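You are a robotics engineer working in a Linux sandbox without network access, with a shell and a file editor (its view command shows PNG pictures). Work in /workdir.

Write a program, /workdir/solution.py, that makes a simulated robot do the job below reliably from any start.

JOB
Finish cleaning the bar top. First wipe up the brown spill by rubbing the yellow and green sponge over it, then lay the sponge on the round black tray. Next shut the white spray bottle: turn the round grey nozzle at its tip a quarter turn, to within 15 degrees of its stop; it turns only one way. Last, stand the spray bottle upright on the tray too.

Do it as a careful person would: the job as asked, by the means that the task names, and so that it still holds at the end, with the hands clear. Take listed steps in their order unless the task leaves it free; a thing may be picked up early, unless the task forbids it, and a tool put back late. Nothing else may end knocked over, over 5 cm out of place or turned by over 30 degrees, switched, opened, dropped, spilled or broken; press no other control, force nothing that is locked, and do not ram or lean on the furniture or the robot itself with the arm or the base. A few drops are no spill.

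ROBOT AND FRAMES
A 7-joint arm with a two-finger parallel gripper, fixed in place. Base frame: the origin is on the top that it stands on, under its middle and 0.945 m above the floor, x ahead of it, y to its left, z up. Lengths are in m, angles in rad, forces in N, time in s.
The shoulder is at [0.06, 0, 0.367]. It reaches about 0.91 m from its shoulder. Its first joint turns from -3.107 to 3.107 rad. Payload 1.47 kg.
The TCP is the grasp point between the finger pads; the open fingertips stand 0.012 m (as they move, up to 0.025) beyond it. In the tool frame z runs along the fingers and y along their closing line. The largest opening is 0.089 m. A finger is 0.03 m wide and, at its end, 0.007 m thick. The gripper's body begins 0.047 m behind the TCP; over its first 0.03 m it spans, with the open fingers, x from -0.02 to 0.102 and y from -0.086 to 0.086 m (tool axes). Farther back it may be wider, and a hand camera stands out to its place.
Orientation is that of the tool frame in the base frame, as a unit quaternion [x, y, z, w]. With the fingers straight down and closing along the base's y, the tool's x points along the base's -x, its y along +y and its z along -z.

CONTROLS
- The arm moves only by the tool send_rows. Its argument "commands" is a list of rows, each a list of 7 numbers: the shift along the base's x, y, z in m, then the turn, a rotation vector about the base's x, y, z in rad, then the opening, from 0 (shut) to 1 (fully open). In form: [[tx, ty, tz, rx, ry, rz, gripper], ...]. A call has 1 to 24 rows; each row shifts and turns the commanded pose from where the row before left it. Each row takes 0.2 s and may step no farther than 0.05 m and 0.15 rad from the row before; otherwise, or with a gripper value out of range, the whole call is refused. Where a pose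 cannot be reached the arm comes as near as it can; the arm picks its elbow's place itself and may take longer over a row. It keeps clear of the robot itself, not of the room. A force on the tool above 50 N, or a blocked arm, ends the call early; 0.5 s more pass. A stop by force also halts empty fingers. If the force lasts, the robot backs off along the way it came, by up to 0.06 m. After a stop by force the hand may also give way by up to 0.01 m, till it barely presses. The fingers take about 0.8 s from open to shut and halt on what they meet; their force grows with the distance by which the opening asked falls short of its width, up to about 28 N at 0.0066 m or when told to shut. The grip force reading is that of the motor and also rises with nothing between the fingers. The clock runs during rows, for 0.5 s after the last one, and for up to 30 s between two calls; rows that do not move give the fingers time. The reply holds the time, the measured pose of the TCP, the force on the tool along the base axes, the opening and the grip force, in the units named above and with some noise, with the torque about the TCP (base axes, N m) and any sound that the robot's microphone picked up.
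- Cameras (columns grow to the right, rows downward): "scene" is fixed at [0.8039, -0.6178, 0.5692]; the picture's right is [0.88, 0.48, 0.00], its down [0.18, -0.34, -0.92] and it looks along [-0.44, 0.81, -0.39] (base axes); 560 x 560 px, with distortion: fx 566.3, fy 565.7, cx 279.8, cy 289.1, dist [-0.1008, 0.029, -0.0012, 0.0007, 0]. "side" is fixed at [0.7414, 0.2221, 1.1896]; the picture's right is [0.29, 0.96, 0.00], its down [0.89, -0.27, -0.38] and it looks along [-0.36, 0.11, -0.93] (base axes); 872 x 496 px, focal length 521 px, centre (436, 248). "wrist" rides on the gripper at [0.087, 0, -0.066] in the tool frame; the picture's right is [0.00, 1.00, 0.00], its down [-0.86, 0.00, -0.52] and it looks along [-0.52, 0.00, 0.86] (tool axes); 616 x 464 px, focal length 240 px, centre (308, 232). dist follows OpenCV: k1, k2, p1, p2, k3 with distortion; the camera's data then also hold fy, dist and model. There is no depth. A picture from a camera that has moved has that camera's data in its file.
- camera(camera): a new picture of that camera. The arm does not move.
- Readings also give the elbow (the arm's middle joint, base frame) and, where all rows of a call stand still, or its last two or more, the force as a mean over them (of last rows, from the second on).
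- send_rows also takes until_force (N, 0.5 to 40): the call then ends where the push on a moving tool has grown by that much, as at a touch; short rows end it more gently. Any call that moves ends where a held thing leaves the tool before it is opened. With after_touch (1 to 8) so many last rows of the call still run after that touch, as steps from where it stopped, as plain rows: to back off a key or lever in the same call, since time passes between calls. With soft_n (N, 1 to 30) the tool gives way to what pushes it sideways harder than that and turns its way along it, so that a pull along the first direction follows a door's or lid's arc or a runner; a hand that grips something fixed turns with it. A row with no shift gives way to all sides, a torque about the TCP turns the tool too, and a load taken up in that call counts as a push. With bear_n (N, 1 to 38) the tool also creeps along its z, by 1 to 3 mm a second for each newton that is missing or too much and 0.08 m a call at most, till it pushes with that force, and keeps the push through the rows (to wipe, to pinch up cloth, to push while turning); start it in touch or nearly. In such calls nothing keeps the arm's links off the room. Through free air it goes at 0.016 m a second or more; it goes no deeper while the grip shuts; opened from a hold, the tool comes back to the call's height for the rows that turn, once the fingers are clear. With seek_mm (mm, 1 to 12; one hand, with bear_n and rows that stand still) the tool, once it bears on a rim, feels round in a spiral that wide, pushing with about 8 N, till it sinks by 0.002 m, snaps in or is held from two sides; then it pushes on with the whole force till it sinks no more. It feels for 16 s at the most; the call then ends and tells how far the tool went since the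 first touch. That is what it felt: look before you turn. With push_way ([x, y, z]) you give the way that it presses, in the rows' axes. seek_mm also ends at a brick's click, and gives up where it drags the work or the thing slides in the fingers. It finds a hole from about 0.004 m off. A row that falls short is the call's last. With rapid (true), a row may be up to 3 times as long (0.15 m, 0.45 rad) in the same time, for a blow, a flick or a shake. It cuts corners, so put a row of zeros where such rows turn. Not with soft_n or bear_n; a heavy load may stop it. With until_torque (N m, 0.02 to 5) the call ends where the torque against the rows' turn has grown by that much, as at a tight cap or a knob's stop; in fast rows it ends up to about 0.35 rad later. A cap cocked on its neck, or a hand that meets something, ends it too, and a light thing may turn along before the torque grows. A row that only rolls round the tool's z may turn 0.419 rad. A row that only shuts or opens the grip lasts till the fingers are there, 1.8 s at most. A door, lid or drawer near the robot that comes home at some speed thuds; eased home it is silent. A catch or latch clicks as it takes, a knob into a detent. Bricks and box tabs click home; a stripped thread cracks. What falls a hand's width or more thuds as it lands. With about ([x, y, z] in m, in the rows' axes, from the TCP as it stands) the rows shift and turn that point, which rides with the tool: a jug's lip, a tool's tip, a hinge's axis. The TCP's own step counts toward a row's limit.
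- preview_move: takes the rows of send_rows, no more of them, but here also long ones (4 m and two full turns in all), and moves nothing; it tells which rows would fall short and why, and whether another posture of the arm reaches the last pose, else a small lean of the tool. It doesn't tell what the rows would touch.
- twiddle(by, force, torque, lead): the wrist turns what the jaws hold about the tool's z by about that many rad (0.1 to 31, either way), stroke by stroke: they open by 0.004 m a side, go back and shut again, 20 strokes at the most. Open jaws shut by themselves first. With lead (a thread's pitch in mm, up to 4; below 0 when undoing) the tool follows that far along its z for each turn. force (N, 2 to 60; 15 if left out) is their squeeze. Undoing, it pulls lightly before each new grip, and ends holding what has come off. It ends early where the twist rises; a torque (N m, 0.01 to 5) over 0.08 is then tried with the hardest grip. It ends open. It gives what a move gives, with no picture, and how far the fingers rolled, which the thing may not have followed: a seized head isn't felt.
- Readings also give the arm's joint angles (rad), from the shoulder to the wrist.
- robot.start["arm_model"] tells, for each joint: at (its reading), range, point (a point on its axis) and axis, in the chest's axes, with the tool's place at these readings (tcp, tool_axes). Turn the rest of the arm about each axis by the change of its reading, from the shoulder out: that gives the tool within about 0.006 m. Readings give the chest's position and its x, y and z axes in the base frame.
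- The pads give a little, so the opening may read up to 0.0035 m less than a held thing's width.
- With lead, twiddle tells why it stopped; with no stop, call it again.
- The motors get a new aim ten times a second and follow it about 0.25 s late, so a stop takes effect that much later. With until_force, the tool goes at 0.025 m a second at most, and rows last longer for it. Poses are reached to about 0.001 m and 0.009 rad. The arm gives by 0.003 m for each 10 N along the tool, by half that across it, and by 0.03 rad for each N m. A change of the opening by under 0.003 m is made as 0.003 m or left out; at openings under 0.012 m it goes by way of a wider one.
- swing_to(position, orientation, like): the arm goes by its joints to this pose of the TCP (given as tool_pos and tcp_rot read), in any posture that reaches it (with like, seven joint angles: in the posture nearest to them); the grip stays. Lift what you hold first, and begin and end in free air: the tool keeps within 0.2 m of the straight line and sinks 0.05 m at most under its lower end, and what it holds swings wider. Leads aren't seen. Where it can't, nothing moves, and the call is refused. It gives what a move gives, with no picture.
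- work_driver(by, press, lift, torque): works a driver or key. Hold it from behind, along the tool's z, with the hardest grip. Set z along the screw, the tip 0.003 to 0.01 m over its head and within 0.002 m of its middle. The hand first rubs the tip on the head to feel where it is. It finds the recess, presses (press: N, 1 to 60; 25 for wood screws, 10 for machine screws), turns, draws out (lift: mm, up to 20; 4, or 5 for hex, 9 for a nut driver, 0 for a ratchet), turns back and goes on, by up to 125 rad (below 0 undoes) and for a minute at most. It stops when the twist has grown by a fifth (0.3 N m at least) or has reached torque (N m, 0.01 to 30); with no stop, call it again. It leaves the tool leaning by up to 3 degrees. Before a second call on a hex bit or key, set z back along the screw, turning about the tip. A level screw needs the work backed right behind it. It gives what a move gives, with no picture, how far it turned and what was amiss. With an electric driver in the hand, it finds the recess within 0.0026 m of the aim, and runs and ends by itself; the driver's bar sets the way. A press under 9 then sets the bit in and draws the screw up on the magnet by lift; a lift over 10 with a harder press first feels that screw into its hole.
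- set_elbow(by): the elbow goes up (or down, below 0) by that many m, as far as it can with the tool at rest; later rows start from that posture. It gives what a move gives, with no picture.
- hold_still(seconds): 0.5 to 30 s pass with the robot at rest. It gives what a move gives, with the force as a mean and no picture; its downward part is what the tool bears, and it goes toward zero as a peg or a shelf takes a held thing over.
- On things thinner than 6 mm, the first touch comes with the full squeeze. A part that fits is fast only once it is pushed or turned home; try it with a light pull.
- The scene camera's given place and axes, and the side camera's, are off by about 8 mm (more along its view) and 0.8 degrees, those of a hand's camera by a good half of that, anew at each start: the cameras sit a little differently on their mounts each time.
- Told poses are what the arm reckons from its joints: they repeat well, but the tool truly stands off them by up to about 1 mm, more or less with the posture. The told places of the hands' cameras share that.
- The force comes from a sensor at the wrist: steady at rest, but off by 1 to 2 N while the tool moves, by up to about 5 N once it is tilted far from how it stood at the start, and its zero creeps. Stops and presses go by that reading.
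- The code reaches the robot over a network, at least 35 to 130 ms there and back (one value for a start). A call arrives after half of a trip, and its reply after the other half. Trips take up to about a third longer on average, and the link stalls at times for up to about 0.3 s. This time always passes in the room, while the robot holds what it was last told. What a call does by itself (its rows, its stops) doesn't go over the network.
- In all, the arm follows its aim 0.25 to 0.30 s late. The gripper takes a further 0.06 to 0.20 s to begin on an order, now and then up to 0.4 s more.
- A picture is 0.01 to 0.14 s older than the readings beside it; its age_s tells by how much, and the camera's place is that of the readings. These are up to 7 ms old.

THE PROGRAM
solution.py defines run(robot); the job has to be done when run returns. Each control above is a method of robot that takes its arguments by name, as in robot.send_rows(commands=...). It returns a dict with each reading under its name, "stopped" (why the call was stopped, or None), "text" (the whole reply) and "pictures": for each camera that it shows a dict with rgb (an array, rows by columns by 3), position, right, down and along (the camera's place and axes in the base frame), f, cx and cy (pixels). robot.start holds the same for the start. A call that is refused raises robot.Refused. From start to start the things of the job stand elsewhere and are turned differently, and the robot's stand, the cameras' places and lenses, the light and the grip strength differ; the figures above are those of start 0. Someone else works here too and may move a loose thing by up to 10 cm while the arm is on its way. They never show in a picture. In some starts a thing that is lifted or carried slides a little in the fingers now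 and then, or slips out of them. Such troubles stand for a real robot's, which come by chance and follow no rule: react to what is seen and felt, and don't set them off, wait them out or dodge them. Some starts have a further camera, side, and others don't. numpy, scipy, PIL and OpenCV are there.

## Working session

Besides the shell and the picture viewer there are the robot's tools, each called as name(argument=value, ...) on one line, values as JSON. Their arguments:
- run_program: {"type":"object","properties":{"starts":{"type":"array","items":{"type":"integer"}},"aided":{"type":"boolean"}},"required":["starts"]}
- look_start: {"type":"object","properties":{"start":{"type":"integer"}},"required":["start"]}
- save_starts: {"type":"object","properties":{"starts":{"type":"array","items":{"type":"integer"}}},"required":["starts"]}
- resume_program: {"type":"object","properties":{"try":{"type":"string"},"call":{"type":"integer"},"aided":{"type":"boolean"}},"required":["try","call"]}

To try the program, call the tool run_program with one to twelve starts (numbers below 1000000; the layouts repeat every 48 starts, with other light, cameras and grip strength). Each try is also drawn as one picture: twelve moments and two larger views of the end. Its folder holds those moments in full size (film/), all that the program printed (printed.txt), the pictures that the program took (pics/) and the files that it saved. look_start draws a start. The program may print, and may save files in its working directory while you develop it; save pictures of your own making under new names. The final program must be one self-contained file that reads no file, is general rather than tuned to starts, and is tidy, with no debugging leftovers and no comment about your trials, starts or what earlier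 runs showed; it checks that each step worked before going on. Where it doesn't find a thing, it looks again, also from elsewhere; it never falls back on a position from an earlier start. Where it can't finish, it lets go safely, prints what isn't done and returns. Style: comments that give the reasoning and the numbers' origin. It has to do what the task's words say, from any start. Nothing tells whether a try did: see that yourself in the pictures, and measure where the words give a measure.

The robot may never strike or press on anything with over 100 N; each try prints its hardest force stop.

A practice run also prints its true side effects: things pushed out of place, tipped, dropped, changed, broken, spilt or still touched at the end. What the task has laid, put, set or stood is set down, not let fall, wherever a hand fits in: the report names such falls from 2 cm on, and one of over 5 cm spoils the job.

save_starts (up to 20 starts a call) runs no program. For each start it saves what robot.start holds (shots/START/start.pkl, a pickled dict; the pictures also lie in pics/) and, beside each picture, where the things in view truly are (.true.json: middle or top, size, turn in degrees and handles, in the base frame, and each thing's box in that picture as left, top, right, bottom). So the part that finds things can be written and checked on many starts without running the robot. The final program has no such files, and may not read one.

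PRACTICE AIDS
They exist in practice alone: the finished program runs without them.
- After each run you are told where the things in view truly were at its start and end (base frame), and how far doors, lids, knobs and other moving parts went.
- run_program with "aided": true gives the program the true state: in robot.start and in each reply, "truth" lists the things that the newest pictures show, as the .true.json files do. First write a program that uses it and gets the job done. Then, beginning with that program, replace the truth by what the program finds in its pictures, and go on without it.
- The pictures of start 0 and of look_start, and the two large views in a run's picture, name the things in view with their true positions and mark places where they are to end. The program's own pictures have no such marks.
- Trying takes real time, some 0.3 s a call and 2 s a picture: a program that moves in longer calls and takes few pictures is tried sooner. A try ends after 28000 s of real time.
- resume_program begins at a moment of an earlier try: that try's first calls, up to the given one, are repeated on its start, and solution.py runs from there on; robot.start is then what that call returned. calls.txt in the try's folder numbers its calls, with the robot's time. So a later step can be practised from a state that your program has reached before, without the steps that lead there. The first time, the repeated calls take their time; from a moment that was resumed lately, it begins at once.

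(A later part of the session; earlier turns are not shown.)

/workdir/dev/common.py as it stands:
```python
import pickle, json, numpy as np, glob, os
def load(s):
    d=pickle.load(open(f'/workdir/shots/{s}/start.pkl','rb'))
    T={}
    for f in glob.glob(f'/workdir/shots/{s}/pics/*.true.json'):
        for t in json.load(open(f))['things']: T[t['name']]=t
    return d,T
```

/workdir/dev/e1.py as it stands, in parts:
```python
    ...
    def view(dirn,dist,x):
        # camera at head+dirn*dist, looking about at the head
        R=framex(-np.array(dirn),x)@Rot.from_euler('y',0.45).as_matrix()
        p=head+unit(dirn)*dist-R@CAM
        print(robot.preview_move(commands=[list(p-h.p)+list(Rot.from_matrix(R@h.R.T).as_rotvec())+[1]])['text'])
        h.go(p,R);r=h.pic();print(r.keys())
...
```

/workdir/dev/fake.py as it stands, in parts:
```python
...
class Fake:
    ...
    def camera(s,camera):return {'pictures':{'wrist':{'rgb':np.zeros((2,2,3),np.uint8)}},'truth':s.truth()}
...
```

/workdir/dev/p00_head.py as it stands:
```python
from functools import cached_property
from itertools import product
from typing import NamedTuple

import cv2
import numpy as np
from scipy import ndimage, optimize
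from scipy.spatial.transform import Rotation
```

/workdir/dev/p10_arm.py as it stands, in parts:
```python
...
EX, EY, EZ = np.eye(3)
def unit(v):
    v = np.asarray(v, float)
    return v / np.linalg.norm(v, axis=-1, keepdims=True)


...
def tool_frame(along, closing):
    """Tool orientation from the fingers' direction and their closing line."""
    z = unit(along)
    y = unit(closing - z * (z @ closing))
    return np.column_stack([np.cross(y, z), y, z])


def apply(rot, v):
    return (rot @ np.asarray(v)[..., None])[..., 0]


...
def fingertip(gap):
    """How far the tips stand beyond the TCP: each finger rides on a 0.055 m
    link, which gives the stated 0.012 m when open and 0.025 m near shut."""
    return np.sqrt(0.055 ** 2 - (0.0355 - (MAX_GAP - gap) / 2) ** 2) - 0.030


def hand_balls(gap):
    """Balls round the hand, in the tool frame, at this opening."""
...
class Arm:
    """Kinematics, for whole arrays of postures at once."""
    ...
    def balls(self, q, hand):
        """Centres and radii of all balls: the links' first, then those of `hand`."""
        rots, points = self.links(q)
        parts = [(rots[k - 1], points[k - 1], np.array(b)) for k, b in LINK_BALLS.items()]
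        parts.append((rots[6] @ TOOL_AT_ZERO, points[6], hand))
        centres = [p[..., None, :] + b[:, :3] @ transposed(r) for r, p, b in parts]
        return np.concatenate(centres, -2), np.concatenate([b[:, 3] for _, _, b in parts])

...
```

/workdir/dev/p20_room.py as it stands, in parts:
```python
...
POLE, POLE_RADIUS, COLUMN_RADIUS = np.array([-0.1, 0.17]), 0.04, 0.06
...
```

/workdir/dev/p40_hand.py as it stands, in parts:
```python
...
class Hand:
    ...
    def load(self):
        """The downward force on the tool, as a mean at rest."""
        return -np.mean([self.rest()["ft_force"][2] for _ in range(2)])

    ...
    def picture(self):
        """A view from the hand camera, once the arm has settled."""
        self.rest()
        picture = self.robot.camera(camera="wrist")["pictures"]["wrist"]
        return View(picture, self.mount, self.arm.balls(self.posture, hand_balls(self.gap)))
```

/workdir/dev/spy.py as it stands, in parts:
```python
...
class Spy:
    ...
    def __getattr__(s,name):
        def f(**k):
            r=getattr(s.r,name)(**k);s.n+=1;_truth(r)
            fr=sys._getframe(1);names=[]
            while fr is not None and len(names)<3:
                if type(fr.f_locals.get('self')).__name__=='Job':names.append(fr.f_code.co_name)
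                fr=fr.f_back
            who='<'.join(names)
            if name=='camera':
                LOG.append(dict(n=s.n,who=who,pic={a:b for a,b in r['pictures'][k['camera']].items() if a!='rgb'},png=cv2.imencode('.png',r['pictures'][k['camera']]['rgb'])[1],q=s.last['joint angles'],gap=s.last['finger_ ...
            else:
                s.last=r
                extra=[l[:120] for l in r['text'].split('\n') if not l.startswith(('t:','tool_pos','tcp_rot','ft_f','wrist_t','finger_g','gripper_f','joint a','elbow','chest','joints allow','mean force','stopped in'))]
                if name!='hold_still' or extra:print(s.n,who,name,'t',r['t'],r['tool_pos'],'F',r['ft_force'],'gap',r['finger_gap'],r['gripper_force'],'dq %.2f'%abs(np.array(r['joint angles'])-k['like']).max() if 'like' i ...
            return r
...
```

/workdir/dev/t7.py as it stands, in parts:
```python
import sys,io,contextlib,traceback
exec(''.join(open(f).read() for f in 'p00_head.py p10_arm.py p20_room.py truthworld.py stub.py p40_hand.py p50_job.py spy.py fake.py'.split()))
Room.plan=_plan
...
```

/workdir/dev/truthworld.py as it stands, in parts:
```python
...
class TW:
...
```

View /workdir/dev/v.png

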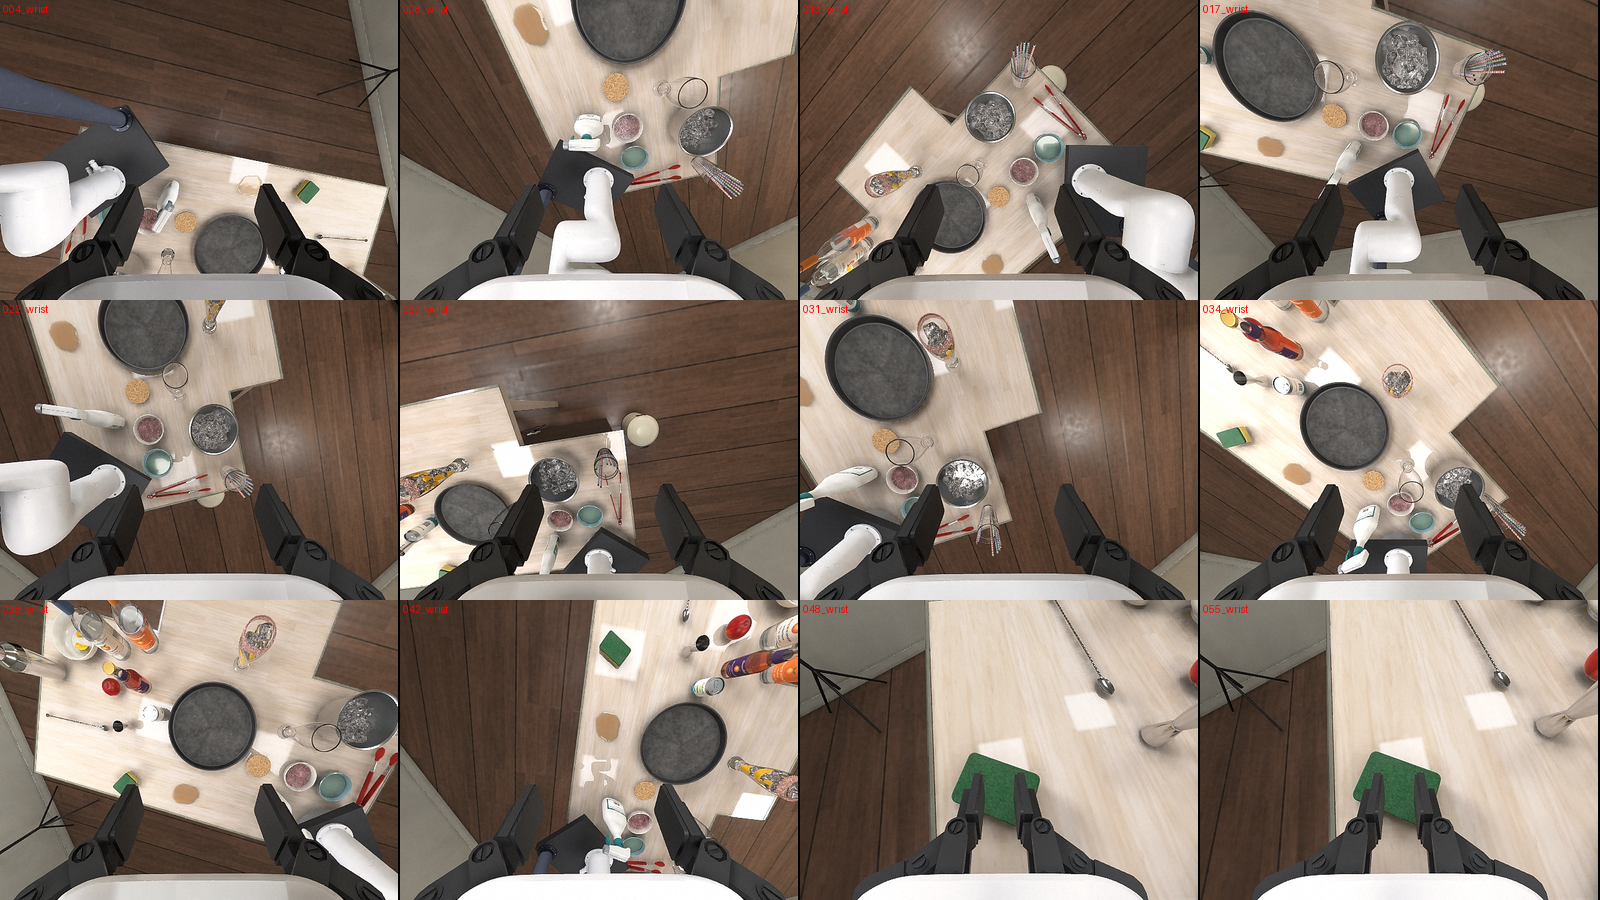

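```bash
cd /workdir/dev; export OMP_NUM_THREADS=1; cat > p30_view.py <<'E'
# ---------------------------------------------------------------- pictures

class Mount:
    """How the hand camera really sits: a shift and a turn, in its own axes, from
    its told pose. They are a few millimetres and half a degree, too much for the
    0.014 m long nozzle, so they are measured from the survey's pictures."""

    SPREAD = np.array([0.005] * 3 + [0.008] * 3)

    def __init__(self):
        self.error = np.zeros(6)

    @staticmethod
    def correct(origin, axes, error):
        return origin + axes @ error[:3], axes @ Rotation.from_rotvec(error[3:]).as_matrix()

    def calibrate(self, views):
        """Make the rays to matching spots of any two pictures meet. Most spots
        are wood grain, whose rays must also meet on the bar top, at z = 0."""
        pairs = []
        for i, j in combinations(range(len(views)), 2):
            (rays_i, looks_i), (rays_j, looks_j) = views[i].spots, views[j].spots
            if min(len(rays_i), len(rays_j)) > 1:
                pairs += [(i, j, *rays_i[m.queryIdx], *rays_j[m.trainIdx])
                          for m, second in cv2.BFMatcher().knnMatch(looks_i, looks_j, k=2)
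                          if m.distance < 0.75 * second.distance]
        if len(pairs) < 100:
            return False
        pairs = np.array(pairs)
        i, j = pairs[:, :2].astype(int).T
        told = [np.array([view.told[k] for view in views]) for k in (0, 1)]

        def misses(error):
            """By what angle each pair's rays miss each other, and the bar top."""
            origin, axes = self.correct(*told, error)
            a, b, base = apply(axes[i], pairs[:, 2:5]), apply(axes[j], pairs[:, 5:]), origin[j] - origin[i]
            normal = np.cross(a, b)
            sine = np.linalg.norm(normal, axis=1) + 1e-9
            far_a, far_b = ((np.cross(base, v) * normal).sum(1) / sine ** 2 for v in (b, a))
            far = np.hypot(far_a, far_b) + 0.1
            height = (origin[i, 2] + far_a * a[:, 2] + origin[j, 2] + far_b * b[:, 2]) / 2
            return (base * normal).sum(1) / sine / far, height * sine / far

        error, pixel = np.zeros(6), 1 / views[0].f
        for gate in (8, 3, 1.2):
            apart, height = abs(np.array(misses(error))) / pixel
            good = apart < gate
            flat = good & (height < gate)
            error = optimize.least_squares(
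                lambda e: np.concatenate([misses(e)[0][good] / pixel, misses(e)[1][flat] / pixel,
                                          0.3 * e / self.SPREAD]),
                error, loss="cauchy", f_scale=gate / 4, x_scale=self.SPREAD).x
        self.stats = len(pairs), good.sum(), flat.sum(), np.median(apart[good]), np.median(misses(error)[1][flat]) / pixel
        if good.sum() < 100 or (abs(error) > 4 * self.SPREAD).any():
            return False
        self.error = error
        return True


class View:
    """One picture from the hand camera."""

    def __init__(self, picture, mount, robot_balls):
        self.rgb, self.mount, self.robot_balls = picture["rgb"], mount, robot_balls
        self.f, self.centre = picture["f"], np.array([picture["cx"], picture["cy"]]) - 0.5
        axes = np.column_stack([picture[name] for name in ("right", "down", "along")])
        self.told = np.array(picture["position"], float), Rotation.from_matrix(axes).as_matrix()
        self.shape = self.rgb.shape[:2]

    @property
    def pose(self):
        return self.mount.correct(*self.told, self.mount.error)

    def own_rays(self, pixels):
        flat = (np.asarray(pixels, float) - self.centre) / self.f
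        return unit(np.concatenate([flat, np.ones_like(flat[..., :1])], -1))

    def project(self, points):
        origin, axes = self.pose
        own = (points - origin) @ axes
        return self.centre + self.f * own[..., :2] / np.maximum(own[..., 2:], 1e-3)

    def onto(self, pixels, height):
        """Where the pixels' rays meet a level plane."""
        origin, axes = self.pose
        rays = self.own_rays(pixels) @ axes.T
        return origin + rays * (height - origin[2]) / np.minimum(rays[..., 2:], -1e-3)

    def read(self, image, points, outside=0):
        """The image's values where these points appear."""
        pixels = np.clip(self.project(points), -9, 9999).astype(np.float32)
        table = np.zeros((-(-pixels[..., 0].size // 1000) * 1000, 2), np.float32)
        table[:pixels[..., 0].size] = pixels.reshape(-1, 2)
        values = cv2.remap(np.asarray(image, np.float32), table.reshape(-1, 1000, 2), None,
                           cv2.INTER_LINEAR, borderValue=(outside,) * 3)
        return values.reshape(-1, *image.shape[2:])[:pixels[..., 0].size].reshape(points.shape[:-1] + image.shape[2:])

    @cached_property
    def open(self):
        """The pixels that the robot does not hide."""
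        rays = self.own_rays(np.stack(np.indices(self.shape)[::-1], -1)).astype(np.float32)
        origin, axes = self.told
        seen = np.ones(self.shape, bool)
        for centre, radius in zip(*self.robot_balls):
            own = (centre - origin) @ axes
            distance = np.linalg.norm(own)
            if distance > 0.03:
                seen &= rays @ (own / distance).astype(np.float32) < np.sqrt(1 - ((radius + 0.004) / distance) ** 2)
        return seen

    @cached_property
    def spots(self):
        """Rays to distinctive spots, and what each looks like."""
        grey = cv2.cvtColor(self.rgb, cv2.COLOR_RGB2GRAY)
        sift = cv2.SIFT_create(1500, contrastThreshold=0.012, enable_precise_upscale=True)
        spots, looks = sift.detectAndCompute(grey, self.open.astype(np.uint8))
        return self.own_rays(np.reshape([spot.pt for spot in spots], (-1, 2))), looks

E
sed -i 's/from itertools import product/from itertools import combinations, product/' p00_head.py
cat > pv.py <<'E'
import sys,pickle,glob,time,os
exec(''.join(open('/workdir/dev/'+f).read() for f in 'p00_head.py p10_arm.py p20_room.py truthworld.py p30_view.py'.split()+[f for f in ['p31_find.py','p32_bottle.py','p33_map.py'] if os.path.exists('/workdir/dev/'+f)]))
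np.set_printoptions(precision=4,suppress=True,linewidth=200)
RUNS=[f[:-8] for f in sorted(glob.glob('/workdir/runs/*/log.pkl')) if f.split('/')[3][:3]>='008']
def loadrun(d,cal=True):
    if not os.path.isdir(str(d)):d=[r for r in RUNS if r.endswith('start%s'%d) or str(d)==r.split('/')[-1]][-1]
    D=pickle.load(open(d+'/log.pkl','rb'));A=Arm(D['start']);M=Mount();V=[]
    for e in D['log']:
        pic=dict(e['pic'],rgb=cv2.imdecode(e['png'],1));v=View(pic,M,A.balls(np.array(e['q']),hand_balls(e['gap'])));v.e=e;v.who=e['who'];v.T=e['truth'];V.append(v)
    if cal:
        if os.path.exists(d+'/mount.npy'):M.error=np.load(d+'/mount.npy')
        else:M.calibrate(V[:10]);np.save(d+'/mount.npy',M.error)
    return A,M,V
def sheet(ims,cols,w,name='/workdir/dev/v.png'):
    ims=[cv2.resize(np.ascontiguousarray(i if i.ndim==3 else np.dstack([i]*3)).astype(np.uint8),(w,int(w*i.shape[0]/i.shape[1])),interpolation=cv2.INTER_AREA if w<i.shape[1] else cv2.INTER_NEAREST) for i in ims]
    h=max(i.shape[0] for i in ims);S=np.zeros((h*-(-len(ims)//cols),w*cols,3),np.uint8)
    for k,i in enumerate(ims):S[k//cols*h:k//cols*h+i.shape[0],k%cols*w:k%cols*w+w]=i
    cv2.imwrite(name,S[...,::-1])
E
cat > c1.py <<'E'
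from pv import *
for d in RUNS:
    A,M,V=loadrun(d,False);t=time.time();ok=M.calibrate(V[:10]);e=M.error.copy();st=M.stats;t=time.time()-t;np.save(d+'/mount.npy',e)
    M.calibrate(V[:10:2]+V[1:2]);e2=M.error.copy();M.calibrate(V)
    print(d[-8:],ok,e*1e3,np.array(st),'%.1fs'%t,'| half',np.round((e2-e)*1e3,1),'all',np.round((M.error-e)*1e3,1),flush=True)
sheet([v.rgb*(.4+.6*v.open[...,None]) for v in V[::3]],3,500)
E
python3 -c "import cv2;print(cv2.__version__)"; python3 c1.py
```

```text
4.12.0
8_start0 True [-0.9953  3.523   6.9964 -1.4463 -0.5848 -2.174 ] [2611.     1738.     1417.        0.1366    0.0306] 4.3s | half [ 0.3 -1.9 -0.1 -2.5 -0.7  0.1] all [ 0.5 -1.8 -0.7 -2.6 -0.7 -0. ]
8_start1 True [-0.3018 -0.6775  2.7705  0.6096 -1.7177 -2.4826] [1689.      584.      374.        0.2535    0.0691] 15.2s | half [ 0.3  0.6  0.7  0.4 -0.1 -0. ] all [-0.3 -1.9 -0.2 -1.5 -0.1  0.3]
8_start2 True [-0.2487 -3.2987 13.3702 -4.3316 10.2223  4.4822] [1988.      899.      461.        0.1883    0.1057] 2.8s | half [ 0.  -0.   0.2 -0.9 -1.2 -1.3] all [ 0.   0.  -0.2 -0.3 -0.2 -0. ]
8_start3 True [-0.7573 -3.7983  3.8605 -0.0915 -5.0862 10.5899] [3304.     2340.     1694.        0.152     0.0422] 5.0s | half [ 1.9  1.7 -0.2  1.4 -2.2  0. ] all [ 0.4 -0.6 -0.6 -0.6 -0.6 -0.2]
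_start52 True [ 1.6656  0.0948 -4.8601  5.923   4.9379 -2.354 ] [3564.     2203.     1570.        0.1435    0.0349] 4.7s | half [-0.1 -0.7 -0.1 -1.1  0.4  0. ] all [ 0.4 -0.3 -0.4 -0.2 -0.4  0. ]
_start53 True [-0.1669 -3.0111 -1.1478  6.5947  2.6912  7.3104] [2079.      880.      464.        0.2769    0.0377] 4.3s | half [ 0.4 -0.4 -1.  -0.7 -0.2 -0.2] all [-0.2 -1.2 -1.3 -1.8  0.1 -0.5]
_start54 True [ 3.1907  0.38   -2.2627  3.3256  1.4979  6.2816] [1555.      552.      362.        0.2577    0.0529] 4.3s | half [ 0.3  0.3 -0.4  0.  -0.  -1.3] all [-0.4 -0.2 -0.2 -0.2  0.3 -0.4]
_start55 True [-1.802  -6.0465  5.3     3.4144  3.5775 -1.7613] [3176.     1725.     1197.        0.1765    0.0293] 4.9s | half [ 1.4  3.3  0.2  3.8 -2.4 -0.2] all [ 2.2  3.9  0.5  4.3 -2.3 -0. ]
_start56 True [ 0.6287 -5.4119 -5.8782  5.9966  0.2591  4.399 ] [2583.     1776.     1363.        0.1656    0.0113] 3.2s | half [-0.7  5.9  0.3  5.9  1.3 -0.4] all [-0.3  0.6 -0.2  0.7  0.3 -0.1]
_start57 True [-0.8063 -0.737   4.2015  3.1923 -5.2016  0.3357] [2638.     1410.      963.        0.2222    0.1424] 3.9s | half [ 1.4 -2.7 -0.9 -3.1 -1.7  0.6] all [ 1.1 -2.6 -1.5 -3.3 -1.4 -0.8]
_start61 True [-0.3694 -0.014   2.9471  1.7939 -6.5833 -6.7814] [3218.     1883.     1475.        0.157     0.0483] 3.8s | half [ 0.5 -3.2 -0.8 -3.5 -0.6 -0. ] all [-0.5 -0.3 -0.4 -0.2  0.4 -0.4]
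_start64 True [ 3.5187 -2.5269  6.0572 -2.3931 -2.6784  9.1629] [3267.     1859.     1376.        0.1497    0.0323] 3.6s | half [-0.3  1.  -0.2  1.   0.8  0.1] all [ 0.2  0.3 -0.   0.4 -0.   0.3]
_start67 True [-1.6579 -5.7026  4.4419 -3.745  -6.9929 -2.4479] [2043.      921.      674.        0.198     0.0112] 3.9s | half [ 1.8  3.3  0.8  2.5 -1.2 -1. ] all [-0.1 -0.2 -0.8 -0.5  0.4  0.2]
_start70 True [-0.9749 -0.4341 16.5934  2.589  -0.5859  1.5999] [1516.      508.      339.        0.2925    0.0733] 3.3s | half [-0.1  0.4 -0.5  0.   0.2 -1. ] all [-1.4 -2.6 -0.8 -2.9  1.2 -0.4]
_start83 True [ 1.9643 -0.4637  8.9326 -2.9349 -6.378   1.2873] [2814.     1796.     1099.        0.1254    0.0198] 6.7s | half [-0.4 -4.5 -1.1 -4.7  0.7  0.4] all [-0.2 -0.6 -0.5 -0.7  0.4  0.3]
_start86 True [ 0.2793  1.2353 -0.1078 -0.8165  0.6046  5.4698] [3779.     2735.     2085.        0.1254    0.03  ] 6.7s | half [ 0.1  0.3 -0.2 -0.2 -0.1 -0.2] all [ 0.4 -0.2 -0.3 -0.6 -0.2  0. ]
```

View /workdir/dev/v.png

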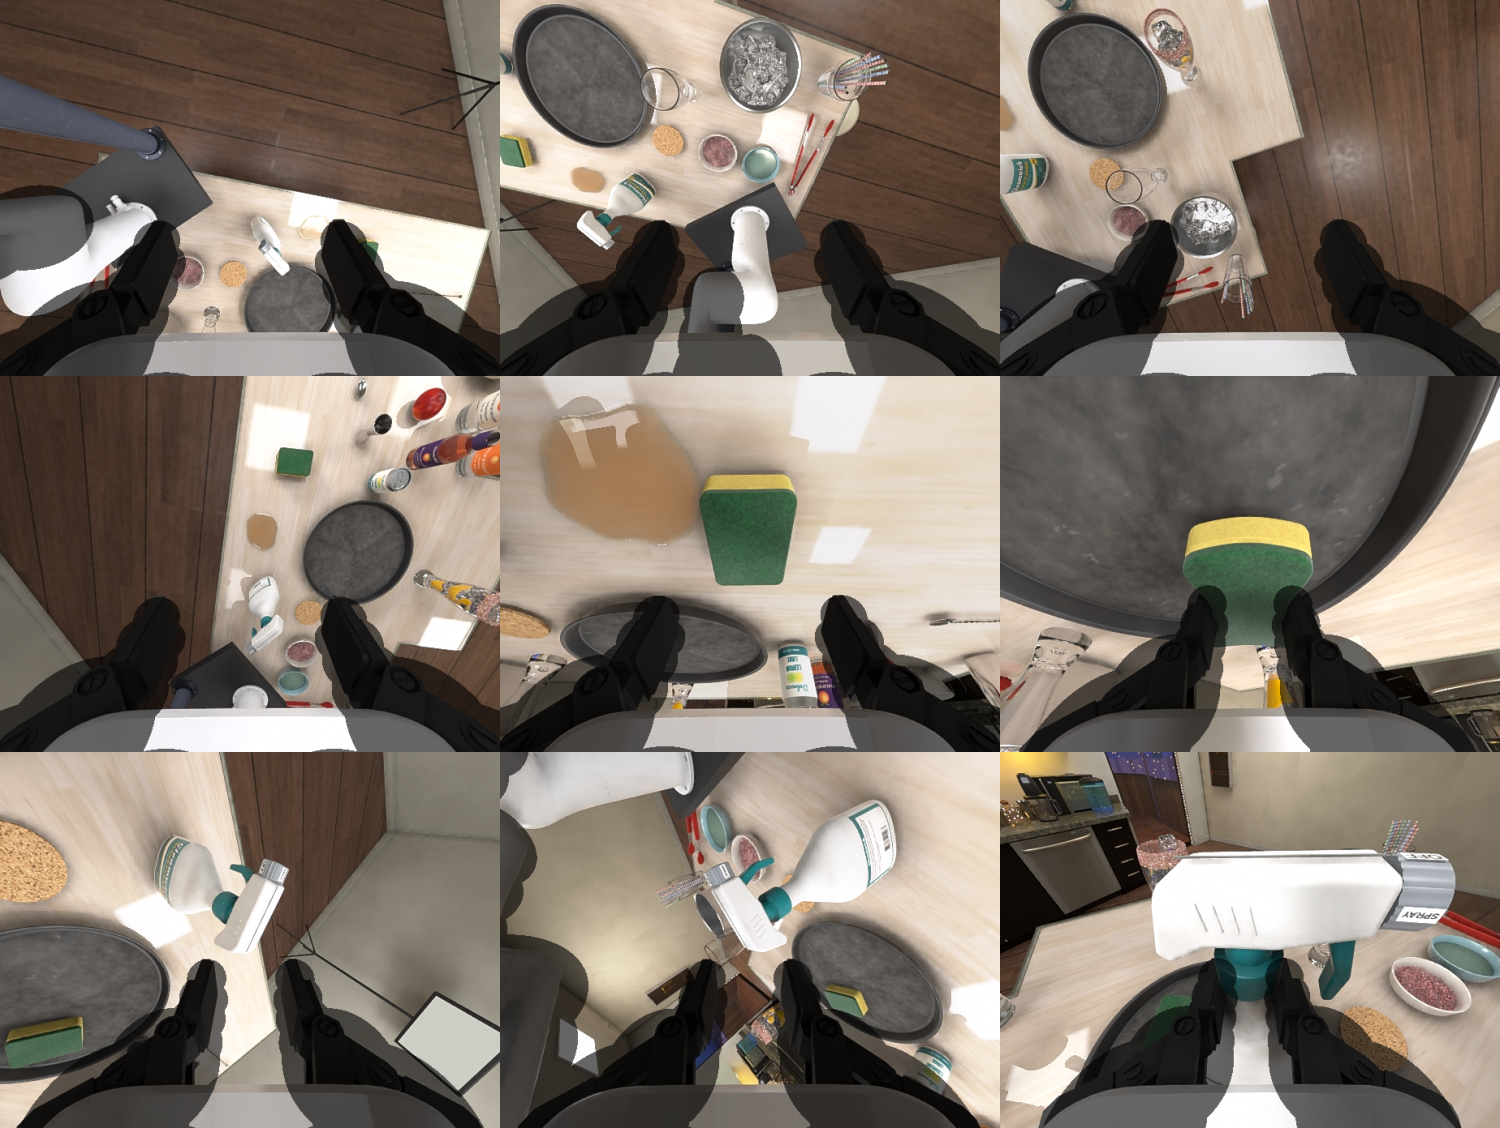

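```bash
cd /workdir/dev; export OMP_NUM_THREADS=1; cat > c2.py <<'E'
from pv import *
ims=[]
for s in (56,70,86):
    A,M,V=loadrun(s);S=np.array([v.rgb for v in V[:10]]).astype(float);mx=S.max(0);me=S.mean(0)
    v=V[0];p,R=A.pose(np.array(v.e['q']));g=v.e['gap'];print(g,fingertip(g),(v.told[0]-p)@R,R.T@v.told[1])
    for im in (mx,np.clip(me*2.5,0,255)):
      for x0 in (160,356):
        I=cv2.resize(im[270:370,x0:x0+100].astype(np.uint8),None,fx=4,fy=4,interpolation=cv2.INTER_CUBIC)
        for sd in (-1,1):
            for x in (-.015,.015):
                for y in (0,.007):
                    P=p+R@[x,sd*(g/2+y),fingertip(g)];u=(v.project(P)-[x0,270]+.5)*4-.5;cv2.circle(I,tuple(np.round(u).astype(int)),2,(255,0,0),-1)
        ims.append(I)
sheet(ims,4,400)
E
python3 c2.py
```

```text
0.0889 0.012051129592437822 [ 0.0855 -0.0002 -0.0662] [[-0.0006 -0.8556 -0.5176]
 [ 1.      0.0004 -0.0018]
 [ 0.0018 -0.5176  0.8556]]
0.0887 0.012135228728464266 [ 0.0863 -0.0004 -0.0662] [[ 0.0011 -0.8549 -0.5188]
 [ 1.      0.0018 -0.0009]
 [ 0.0017 -0.5188  0.8549]]
0.0888 0.012093229859444145 [ 0.0861 -0.0001 -0.0663] [[ 0.0008 -0.8556 -0.5176]
 [ 1.      0.0014 -0.0007]
 [ 0.0013 -0.5176  0.8556]]
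```

View /workdir/dev/v.png

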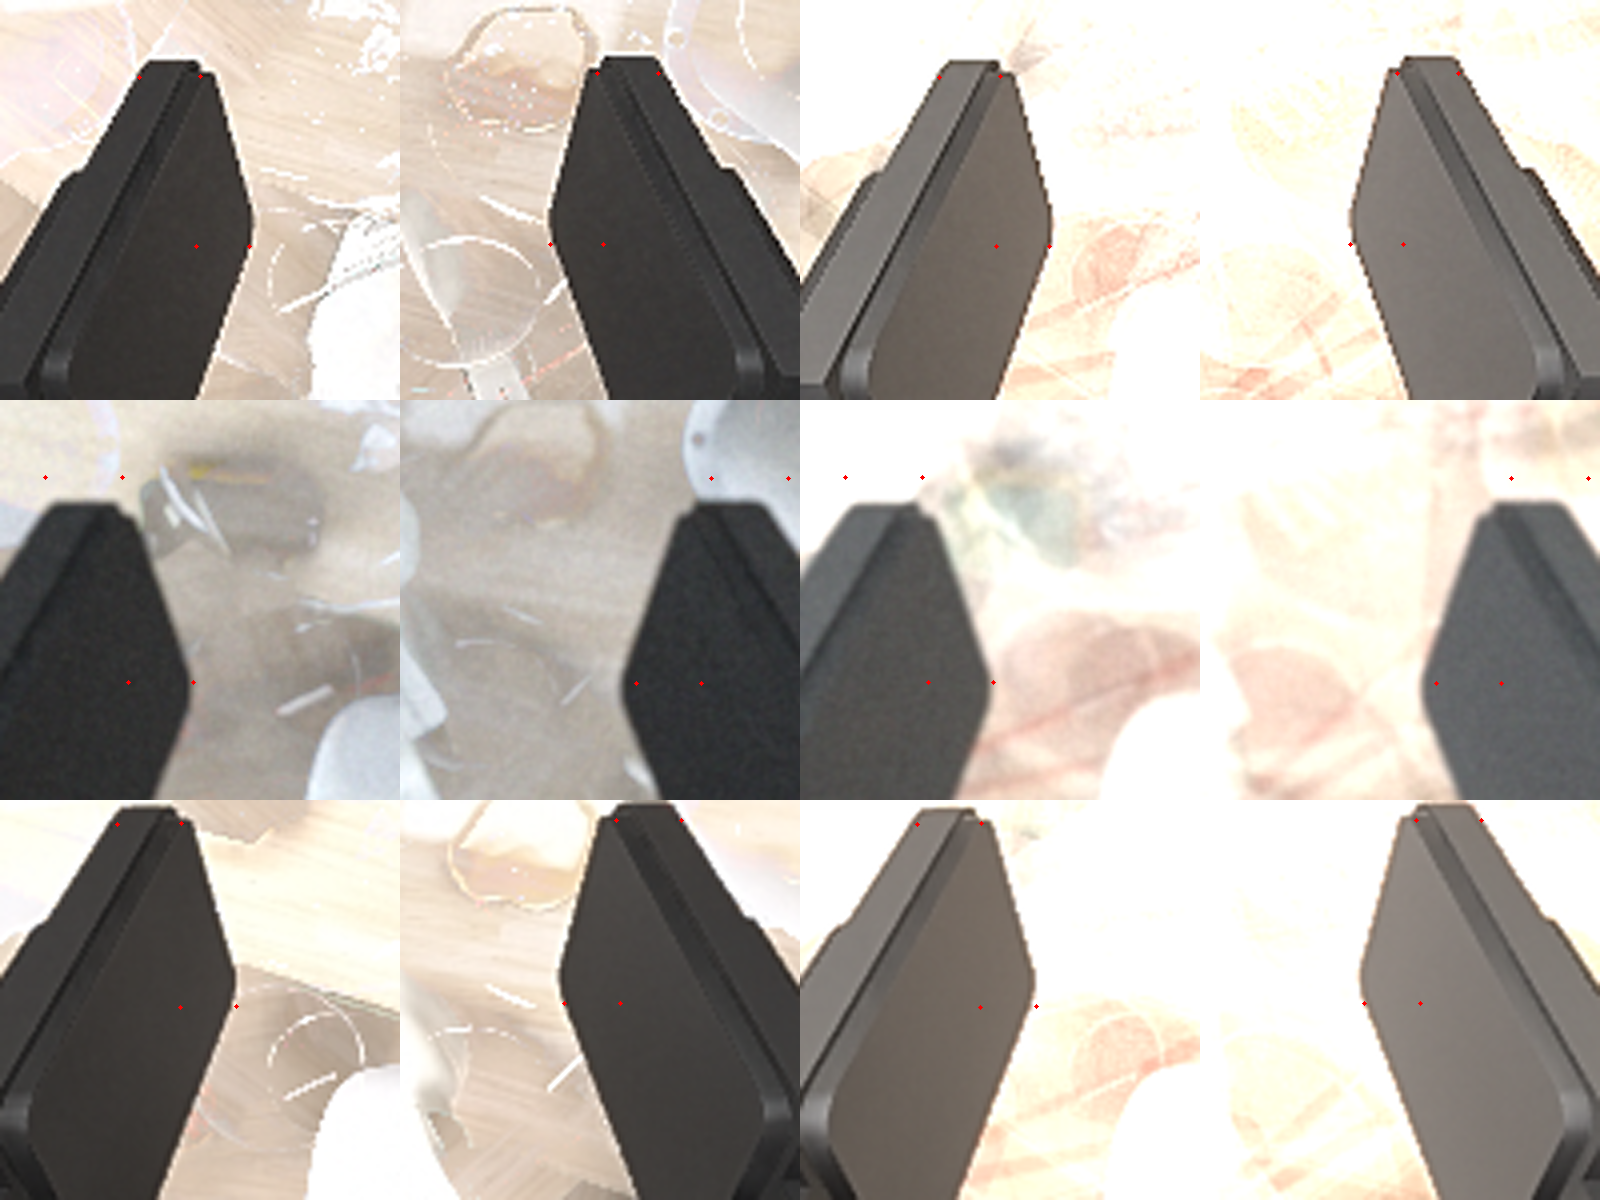

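```bash
cd /workdir/dev; export OMP_NUM_THREADS=1; cat > c3.py <<'E'
from pv import *
from common import load
for s in (0,5,17):
    d,_=load(s);P=d['pictures']['wrist'];R=Rotation.from_quat(d['tcp_rot']).as_matrix();print((np.array(P['position'])-d['tool_pos'])@R,(R.T@np.column_stack([P['right'],P['down'],P['along']])).ravel())
CP=np.array([.0868,0,-.0662]);CA=tool_frame([-.5176,0,.8556],np.array([-.8556,0,-.5176]))
def tips(V):
    g=cv2.GaussianBlur(np.max([v.rgb for v in V],0).astype(np.float32).mean(-1),(0,0),.7)
    out=[]
    for sd in (-1,1):
        h=g[230:400,308:] if sd>0 else g[230:400,:308][:,::-1]
        h=cv2.resize(h[:,20:180],None,fx=4,fy=4,interpolation=cv2.INTER_LINEAR)
        dark=np.median(h[(340-230)*4:(360-230)*4,(105-20)*4:(125-20)*4]);light=np.median(h[:120])
        lab,_=ndimage.label(h<dark+.3*(light-dark));m=lab==lab[(350-230)*4,(115-20)*4]
        rows=np.where(m.sum(1)>24)[0][0];cols=np.where(m[:rows+280].sum(0)>8)[0][0]
        out.append((230+rows/4-.5,307.5+sd*(20+cols/4),dark,light))
    return np.array(out)
for d in RUNS:
    A,M,V=loadrun(d);o=tips(V[:10]);g=np.mean([v.e['gap'] for v in V[:10]]);org,ax=M.correct(CP,CA,M.error);res=[]
    for k,sd in enumerate((-1,1)):
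        a=(np.array([.015,sd*.048,fingertip(g)])-org)@ax;b=(np.array([-.011,sd*g/2,fingertip(g)])-org)@ax
        res+=[((o[k,0]-231.5)/239.6-a[1]/a[2])*a[2]*1e3,((o[k,1]-307.5)/239.6-b[0]/b[2])*b[2]*1e3]
    res=np.array(res);print(d[-8:],'g %.4f'%g,'v %.2f dv %.2f u %.2f half-sep %.2f'%((res[0]+res[2])/2,res[0]-res[2],(res[1]+res[3])/2,(res[3]-res[1])/2),o[:,2:].ravel().round(),M.error*1e3)
E
python3 c3.py
```

```text
[ 0.0864  0.0001 -0.0664] [-0.0007 -0.8554 -0.5179  1.     -0.0002 -0.0011  0.0009 -0.5179  0.8554]
[ 0.0859 -0.     -0.0666] [-0.0005 -0.8543 -0.5197  1.     -0.0016  0.0017 -0.0024 -0.5198  0.8543]
[ 0.0863 -0.0001 -0.0666] [-0.0007 -0.8554 -0.5181  1.     -0.0007 -0.0001 -0.0003 -0.5181  0.8554]
8_start0 g 0.0887 v -1.55 dv 0.12 u -0.12 half-sep -0.74 [ 43. 208.  46. 203.] [-0.9953  3.523   6.9964 -1.4463 -0.5848 -2.174 ]
8_start1 g 0.0889 v 1.22 dv -0.04 u 0.66 half-sep -0.86 [ 50. 224.  51. 215.] [-0.3018 -0.6775  2.7705  0.6096 -1.7177 -2.4826]
8_start2 g 0.0888 v -1.67 dv -0.01 u -1.54 half-sep -0.98 [ 47. 219.  49. 194.] [-0.2487 -3.2987 13.3702 -4.3316 10.2223  4.4822]
8_start3 g 0.0888 v -1.56 dv -0.28 u -0.67 half-sep -0.90 [ 57. 210.  51. 234.] [-0.7573 -3.7983  3.8605 -0.0915 -5.0862 10.5899]
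_start52 g 0.0888 v -0.95 dv 0.02 u 0.09 half-sep -0.73 [ 64. 242.  64. 238.] [ 1.6656  0.0948 -4.8601  5.923   4.9379 -2.354 ]
_start53 g 0.0888 v -0.37 dv -0.32 u 0.23 half-sep -0.65 [ 65. 237.  56. 219.] [-0.1669 -3.0111 -1.1478  6.5947  2.6912  7.3104]
_start54 g 0.0888 v 0.79 dv -0.08 u 0.50 half-sep -0.68 [ 47. 232.  52. 215.] [ 3.1907  0.38   -2.2627  3.3256  1.4979  6.2816]
_start55 g 0.0887 v -1.76 dv 0.18 u 0.50 half-sep -0.80 [ 57. 221.  51. 228.] [-1.802  -6.0465  5.3     3.4144  3.5775 -1.7613]
_start56 g 0.0889 v -2.71 dv 0.03 u 0.64 half-sep -0.56 [ 52. 245.  55. 223.] [ 0.6287 -5.4119 -5.8782  5.9966  0.2591  4.399 ]
_start57 g 0.0887 v 0.94 dv -0.02 u -0.97 half-sep -0.91 [ 63. 246.  58. 243.] [-0.8063 -0.737   4.2015  3.1923 -5.2016  0.3357]
_start61 g 0.0888 v -1.32 dv 0.04 u 0.02 half-sep -1.00 [ 55. 254.  63. 234.] [-0.3694 -0.014   2.9471  1.7939 -6.5833 -6.7814]
_start64 g 0.0887 v -1.44 dv -0.10 u 0.42 half-sep -0.99 [ 56. 227.  55. 211.] [ 3.5187 -2.5269  6.0572 -2.3931 -2.6784  9.1629]
_start67 g 0.0889 v -1.80 dv -0.02 u 0.21 half-sep -1.01 [ 43. 221.  46. 212.] [-1.6579 -5.7026  4.4419 -3.745  -6.9929 -2.4479]
_start70 g 0.0887 v 1.84 dv -0.14 u -0.38 half-sep -1.38 [ 48. 238.  50. 205.] [-0.9749 -0.4341 16.5934  2.589  -0.5859  1.5999]
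_start83 g 0.0888 v -1.66 dv 0.10 u 0.65 half-sep -0.80 [ 51. 201.  58. 228.] [ 1.9643 -0.4637  8.9326 -2.9349 -6.378   1.2873]
_start86 g 0.0888 v -2.40 dv -0.10 u -0.11 half-sep -0.78 [ 55. 248.  61. 241.] [ 0.2793  1.2353 -0.1078 -0.8165  0.6046  5.4698]
```

```bash
cd /workdir/dev; export OMP_NUM_THREADS=1; python3 - <<'E'
s=open('p30_view.py').read()
s=s.replace('''        error, pixel = np.zeros(6), 1 / views[0].f
        for gate in (8, 3, 1.2):
            apart, height = abs(np.array(misses(error))) / pixel
            good = apart < gate
            flat = good & (height < gate)
            error = optimize.least_squares(
                lambda e: np.concatenate([misses(e)[0][good] / pixel, misses(e)[1][flat] / pixel,
                                          0.3 * e / self.SPREAD]),
                error, loss="cauchy", f_scale=gate / 4, x_scale=self.SPREAD).x
        self.stats = len(pairs), good.sum(), flat.sum(), np.median(apart[good]), np.median(misses(error)[1][flat]) / pixel
        if good.sum() < 100 or (abs(error) > 4 * self.SPREAD).any():
            return False
        self.error = error
        return True
''','''        def fit(gate, more):
            """One robust fit, to the pairs that miss by less than `gate` pixels."""
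            good = abs(misses(self.error)) < gate
            good[1] &= good[0]
            self.error = optimize.least_squares(
                lambda e: np.concatenate([np.arcsinh(4 * misses(e)[good] / gate) * gate / 4,
                                          0.3 * e / self.SPREAD, more(e)]),
                self.error, x_scale=self.SPREAD).x
            return good[0].sum()

        self.error = np.zeros(6)
        for gate in (8, 3, 1.2):
            agreeing = fit(gate, lambda e: [])
        # From afar a shift looks much like a turn; the near fingertips tell them apart.
        fingers = self.finger_misses(views)
        self.stats = fingers(self.error)
        if abs(fingers(self.error)).max() < 15:
            agreeing = fit(1.5, lambda e: 5 * fingers(e))
        return agreeing > 100 and (abs(self.error) < 5 * self.SPREAD).all()

    def finger_misses(self, views):
        """A function of the error: by how many pixels the model's fingertips miss
        the top and the inner corner of their outlines. In the brightest of all
        pictures, pixel by pixel, only the black fingers stay dark."""
        fine = 4
        bright = np.max([view.rgb for view in views], 0).mean(-1, dtype=np.float32)
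        bright = cv2.resize(cv2.GaussianBlur(bright, (0, 0), 0.7), None, fx=fine, fy=fine)
        half, tip = views[0].gap / 2, fingertip(views[0].gap)
        marks, seen = [], []
        for side in (-1, 1):
            marks += [(0.0158, side * (half + 0.004), tip + 0.0005), (-0.015, side * half, tip)]
            pos, rot = views[0].tool
            u, v = np.round(fine * views[0].project(pos + rot @ [0, side * half, tip - 0.008])).astype(int)
            window = bright[v - 55 * fine:v + 40 * fine, u - 45 * fine:u + 45 * fine]
            dark, light = window[55 * fine, 45 * fine], np.median(window[:10 * fine])
            blobs, _ = ndimage.label(window <= dark + 0.3 * (light - dark))
            finger = blobs == blobs[55 * fine, 45 * fine]
            top = (finger.sum(1) > 6 * fine).argmax()
            inner = np.nonzero(finger.sum(0) > 2 * fine)[0][::side][:1].sum()
            seen += [(v + top + 0.5) / fine - 55.5, (u + inner + 0.5) / fine - 45.5]
        seen = (np.array(seen) - views[0].centre[[1, 0, 1, 0]]) / views[0].f
        told = np.mean([(view.tool[0] + np.array(marks) @ view.tool[1].T - view.told[0]) @ view.told[1]
                        for view in views], 0)

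        def misses(error):
            origin, axes = self.correct(np.zeros(3), np.eye(3), error)
            own = (told - origin) @ axes
            return views[0].f * (own[range(4), [1, 0, 1, 0]] / own[:, 2] - seen)

        return misses
''')
s=s.replace('''            """By what angle each pair's rays miss each other, and the bar top."""''','''            """By how many pixels each pair's rays miss each other, and the bar top."""''')
s=s.replace('''            return (base * normal).sum(1) / sine / far, height * sine / far
''','''            return views[0].f / far * np.array([(base * normal).sum(1) / sine, height * sine])
''')
s=s.replace('''    def __init__(self, picture, mount, robot_balls):
        self.rgb, self.mount, self.robot_balls = picture["rgb"], mount, robot_balls
''','''    def __init__(self, picture, mount, tool, gap, robot_balls):
        self.rgb, self.mount = picture["rgb"], mount
        self.tool, self.gap, self.robot_balls = tool, gap, robot_balls
''')
s=s.replace('''        seen = np.ones(self.shape, bool)
        for centre, radius in zip(*self.robot_balls):
''','''        seen = np.ones(self.shape, bool)
        seen[int(self.project(self.tool[0] + self.tool[1] @ BODY_EDGE)[1]):] = False
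        for centre, radius in [*zip(*self.robot_balls), *COLUMN_BALLS]:
''')
s=s.replace('''class Mount:''','''BODY_EDGE = np.array([0.022, 0, -0.047])     # the gripper's body fills the picture below this
COLUMN_BALLS = [(z * EZ, COLUMN_RADIUS) for z in np.arange(0.12, 0.41, 0.04)]


class Mount:''',1)
open('p30_view.py','w').write(s)
s=open('pv.py').read()
s=s.replace("v=View(pic,M,A.balls","v=View(pic,M,e.get('tool') or A.pose(e['q']),e['gap'],A.balls")
open('pv.py','w').write(s)
s=open('spy.py').read()
s=s.replace("q=s.last['joint angles'],","q=s.last['joint angles'],tool=(np.array(s.last['tool_pos']),Rotation.from_quat(s.last['tcp_rot']).as_matrix()),")
s=s.replace("'F',r['ft_force'],","'F',r['ft_force'],'M',r.get('wrist_torque'),").replace("if name!='hold_still' or extra:","if name!='hold_still' or extra or 'stand_b' in who:")
open('spy.py','w').write(s)
s=open('p40_hand.py').read()
s=s.replace("return View(picture, self.mount, self.arm.balls(self.posture, hand_balls(self.gap)))","return View(picture, self.mount, self.pose, self.gap,\n                    self.arm.balls(self.posture, hand_balls(self.gap)))")
open('p40_hand.py','w').write(s)
E
cat > c1.py <<'E'
from pv import *
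for d in RUNS:
    A,M,V=loadrun(d,False);t=time.time();ok=M.calibrate(V[:10]);e=M.error.copy();st=M.stats;t=time.time()-t;np.save(d+'/mount.npy',e);f=M.finger_misses(V[:10])(e)
    M.calibrate(V[:10:2]+V[1:2]);e2=M.error.copy()
    print(d[-8:],ok,np.round(e*1e3,1),np.round(st,1),np.round(f,1),'%.1fs'%t,'| half',np.round((e2-e)*1e3,1),flush=True)
E
python3 c1.py
```

```text
8_start0 True [-0.6  3.5  6.7 -4.1 -1.5 -2. ] [ 5.6  0.   6.1 -0.7] [ 0.1  0.1  0.6 -0.3] 4.1s | half [ 0.   0.2 -0.1 -0.3 -0.2  0.2]
8_start1 True [-0.9 -3.8  2.5 -1.8 -1.5 -3.3] [-5.7  0.4 -5.9  0.6] [-0.   0.  -0.1  0.1] 3.2s | half [-0.1  0.1 -0.2  1.4 -0.5  0.1]
8_start2 True [ 1.5 -3.7 12.9 -5.1  9.3  5. ] [-0.7  3.  -0.3  4.4] [-0.1  0.1  0.   0.2] 2.6s | half [ 0.1 -0.1 -0.2 -0.3 -0.6  0.3]
8_start3 True [ 0.  -4.1  3.3  0.6 -6.2 10.5] [-2.1 -1.8 -2.8 -0.8] [ 0.  -0.2 -0.5 -0.1] 5.6s | half [ 0.1 -0.1 -0.2 -0.  -0.1  0. ]
_start52 True [ 1.4 -1.  -4.9  4.8  5.4 -2.3] [-0.8  0.3 -1.   0.5] [-0.1 -0.1 -0.2  0.1] 4.9s | half [-0.1 -0.1 -0.  -0.5  0.6  0. ]
_start53 True [-0.1 -4.2 -1.1  8.9  2.7  6.7] [-7.4 -0.7 -7.6  0.4] [ 0.1 -0.1 -0.2  0.2] 3.5s | half [ 1.5 -1.1 -4.9 -0.8  0.2 -1.5]
_start54 True [ 1.7 -2.3 -2.1  1.9  7.   5.7] [-3.   5.6 -3.3  3.7] [-0.2  0.1 -0.1  0.1] 2.5s | half [ 0.4 -0.2 -0.2 -0.8 -1.9  0.6]
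_start55 True [-2.2 -6.2  5.3  3.3  3.9 -1.7] [-8.7 -5.7 -8.4 -4. ] [-0.1 -0.1 -0.  -0.4] 3.6s | half [ 0.5  0.4 -0.2  3.6 -3.   0.5]
_start56 True [ 0.  -4.4 -5.7  8.1  1.1  4.6] [-3.9 -0.8 -3.9 -0.5] [-0.1 -0.  -0.1 -0.2] 2.9s | half [ 0.   0.3 -0.1  1.8  0.2  0.1]
_start57 True [ 0.4 -3.5  3.8  1.8 -6.3  0.2] [-2.8  0.6 -3.4  0.3] [ 0.   0.  -0.5  0.2] 3.9s | half [ 0.  -0.1 -0.1  0.1  0.   0.3]
_start61 True [-0.4 -1.1  2.3 -1.2 -7.4 -6.8] [ 4.8 -1.1  5.2 -1.4] [ 0.1 -0.2  0.4 -0.3] 3.6s | half [ 0.1  0.1  0.2 -0.2 -0.1  0.6]
_start64 True [ 3.2 -2.8  5.8 -2.7 -2.4  9.3] [-0.  -0.9  0.3 -0.6] [-0.1 -0.1  0.1 -0. ] 2.6s | half [ 0.1  0.1 -0.1  0.1  0.2  0.5]
_start67 True [-1.7 -5.8  3.9 -2.3 -7.5 -2.6] [-3.5 -2.6 -3.3 -0.7] [-0.2 -0.2 -0.   0. ] 4.8s | half [ 0.  -0.   0.  -0.5  0.5  0.2]
_start70 True [-0.6 -4.9 15.8 -2.3 -1.5  0.7] [-7.8 -0.8 -8.   0.9] [-0.3  0.3 -0.   0. ] 3.4s | half [ 0.2 -0.1 -0.   0.5 -0.8  1.2]
_start83 True [ 1.4 -0.6  9.  -3.1 -5.8  1.3] [-0.6 -0.7 -0.6 -0.6] [ 0.  -0.1 -0.  -0.1] 3.0s | half [-0.1  0.2 -0.1 -0.  -0.   0.2]
_start86 True [ 0.5  1.9 -0.5 -0.6  0.5  5.5] [1.5 0.2 1.4 0.9] [ 0.2 -0.   0.1  0.2] 3.8s | half [ 0.1  0.2 -0.2 -0.1  0.  -0.2]
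```

```bash
cd /workdir/dev; export OMP_NUM_THREADS=1; cat > c4.py <<'E'
from pv import *
ims=[]
for d in RUNS:
    A,M,V=loadrun(d);T=V[9].T;W=TW(T);out=[]
    rs=np.random.default_rng(0)
    def col(P):
        c=np.array([np.median(v.read(v.rgb,P),0) for v in V[:10] if v.read(v.open,P).min()>.99]);return np.median(c,0)
    B=lambda x,y,z=0,r=.02:W.o+(np.array([x,y,z])+rs.uniform(-r,r,(50,3))*[1,1,0])@W.R.T
    bar=col(B(-.02,-.215,0,.02));white=np.median([np.median(v.rgb[445:460,250:370].reshape(-1,3),0) for v in V[:10]],0)
    sp=col(B(-.02,-.315));gr=col(W.s+[0,0,.032]+rs.uniform(-.015,.015,(50,3))*[1,1,0]);tr=col(B(0,0,.004,.08));co=col(np.array(T['coaster']['centre'])+rs.uniform(-.025,.025,(50,3))*[1,1,0])
    px=np.concatenate([v.rgb[v.open][::7] for v in V[:10]]).astype(float);px=px[px.max(1)<252];L=px.sum(1);top=px[L>np.percentile(L,80)];est=np.median(top,0)
    f=lambda c:' '.join('%.2f'%x for x in c/bar)
    print(d[-8:],bar.round(),'est',f(est),'white',f(white),'spill',f(sp),'green',f(gr),'tray',f(tr),'coaster',f(co))
    ims.append(V[9].rgb)
sheet(ims,4,400)
E
python3 c4.py
```

```text
Traceback (most recent call last):
  File "/workdir/dev/c4.py", line 10, in <module>
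    sp=col(B(-.02,-.315));gr=col(W.s+[0,0,.032]+rs.uniform(-.015,.015,(50,3))*[1,1,0]);tr=col(B(0,0,.004,.08));co=col(np.array(T['coaster']['centre'])+rs.uniform(-.025,.025,(50,3))*[1,1,0])
                                                                                                                               ~^^^^^^^^^^^
KeyError: 'coaster'
```

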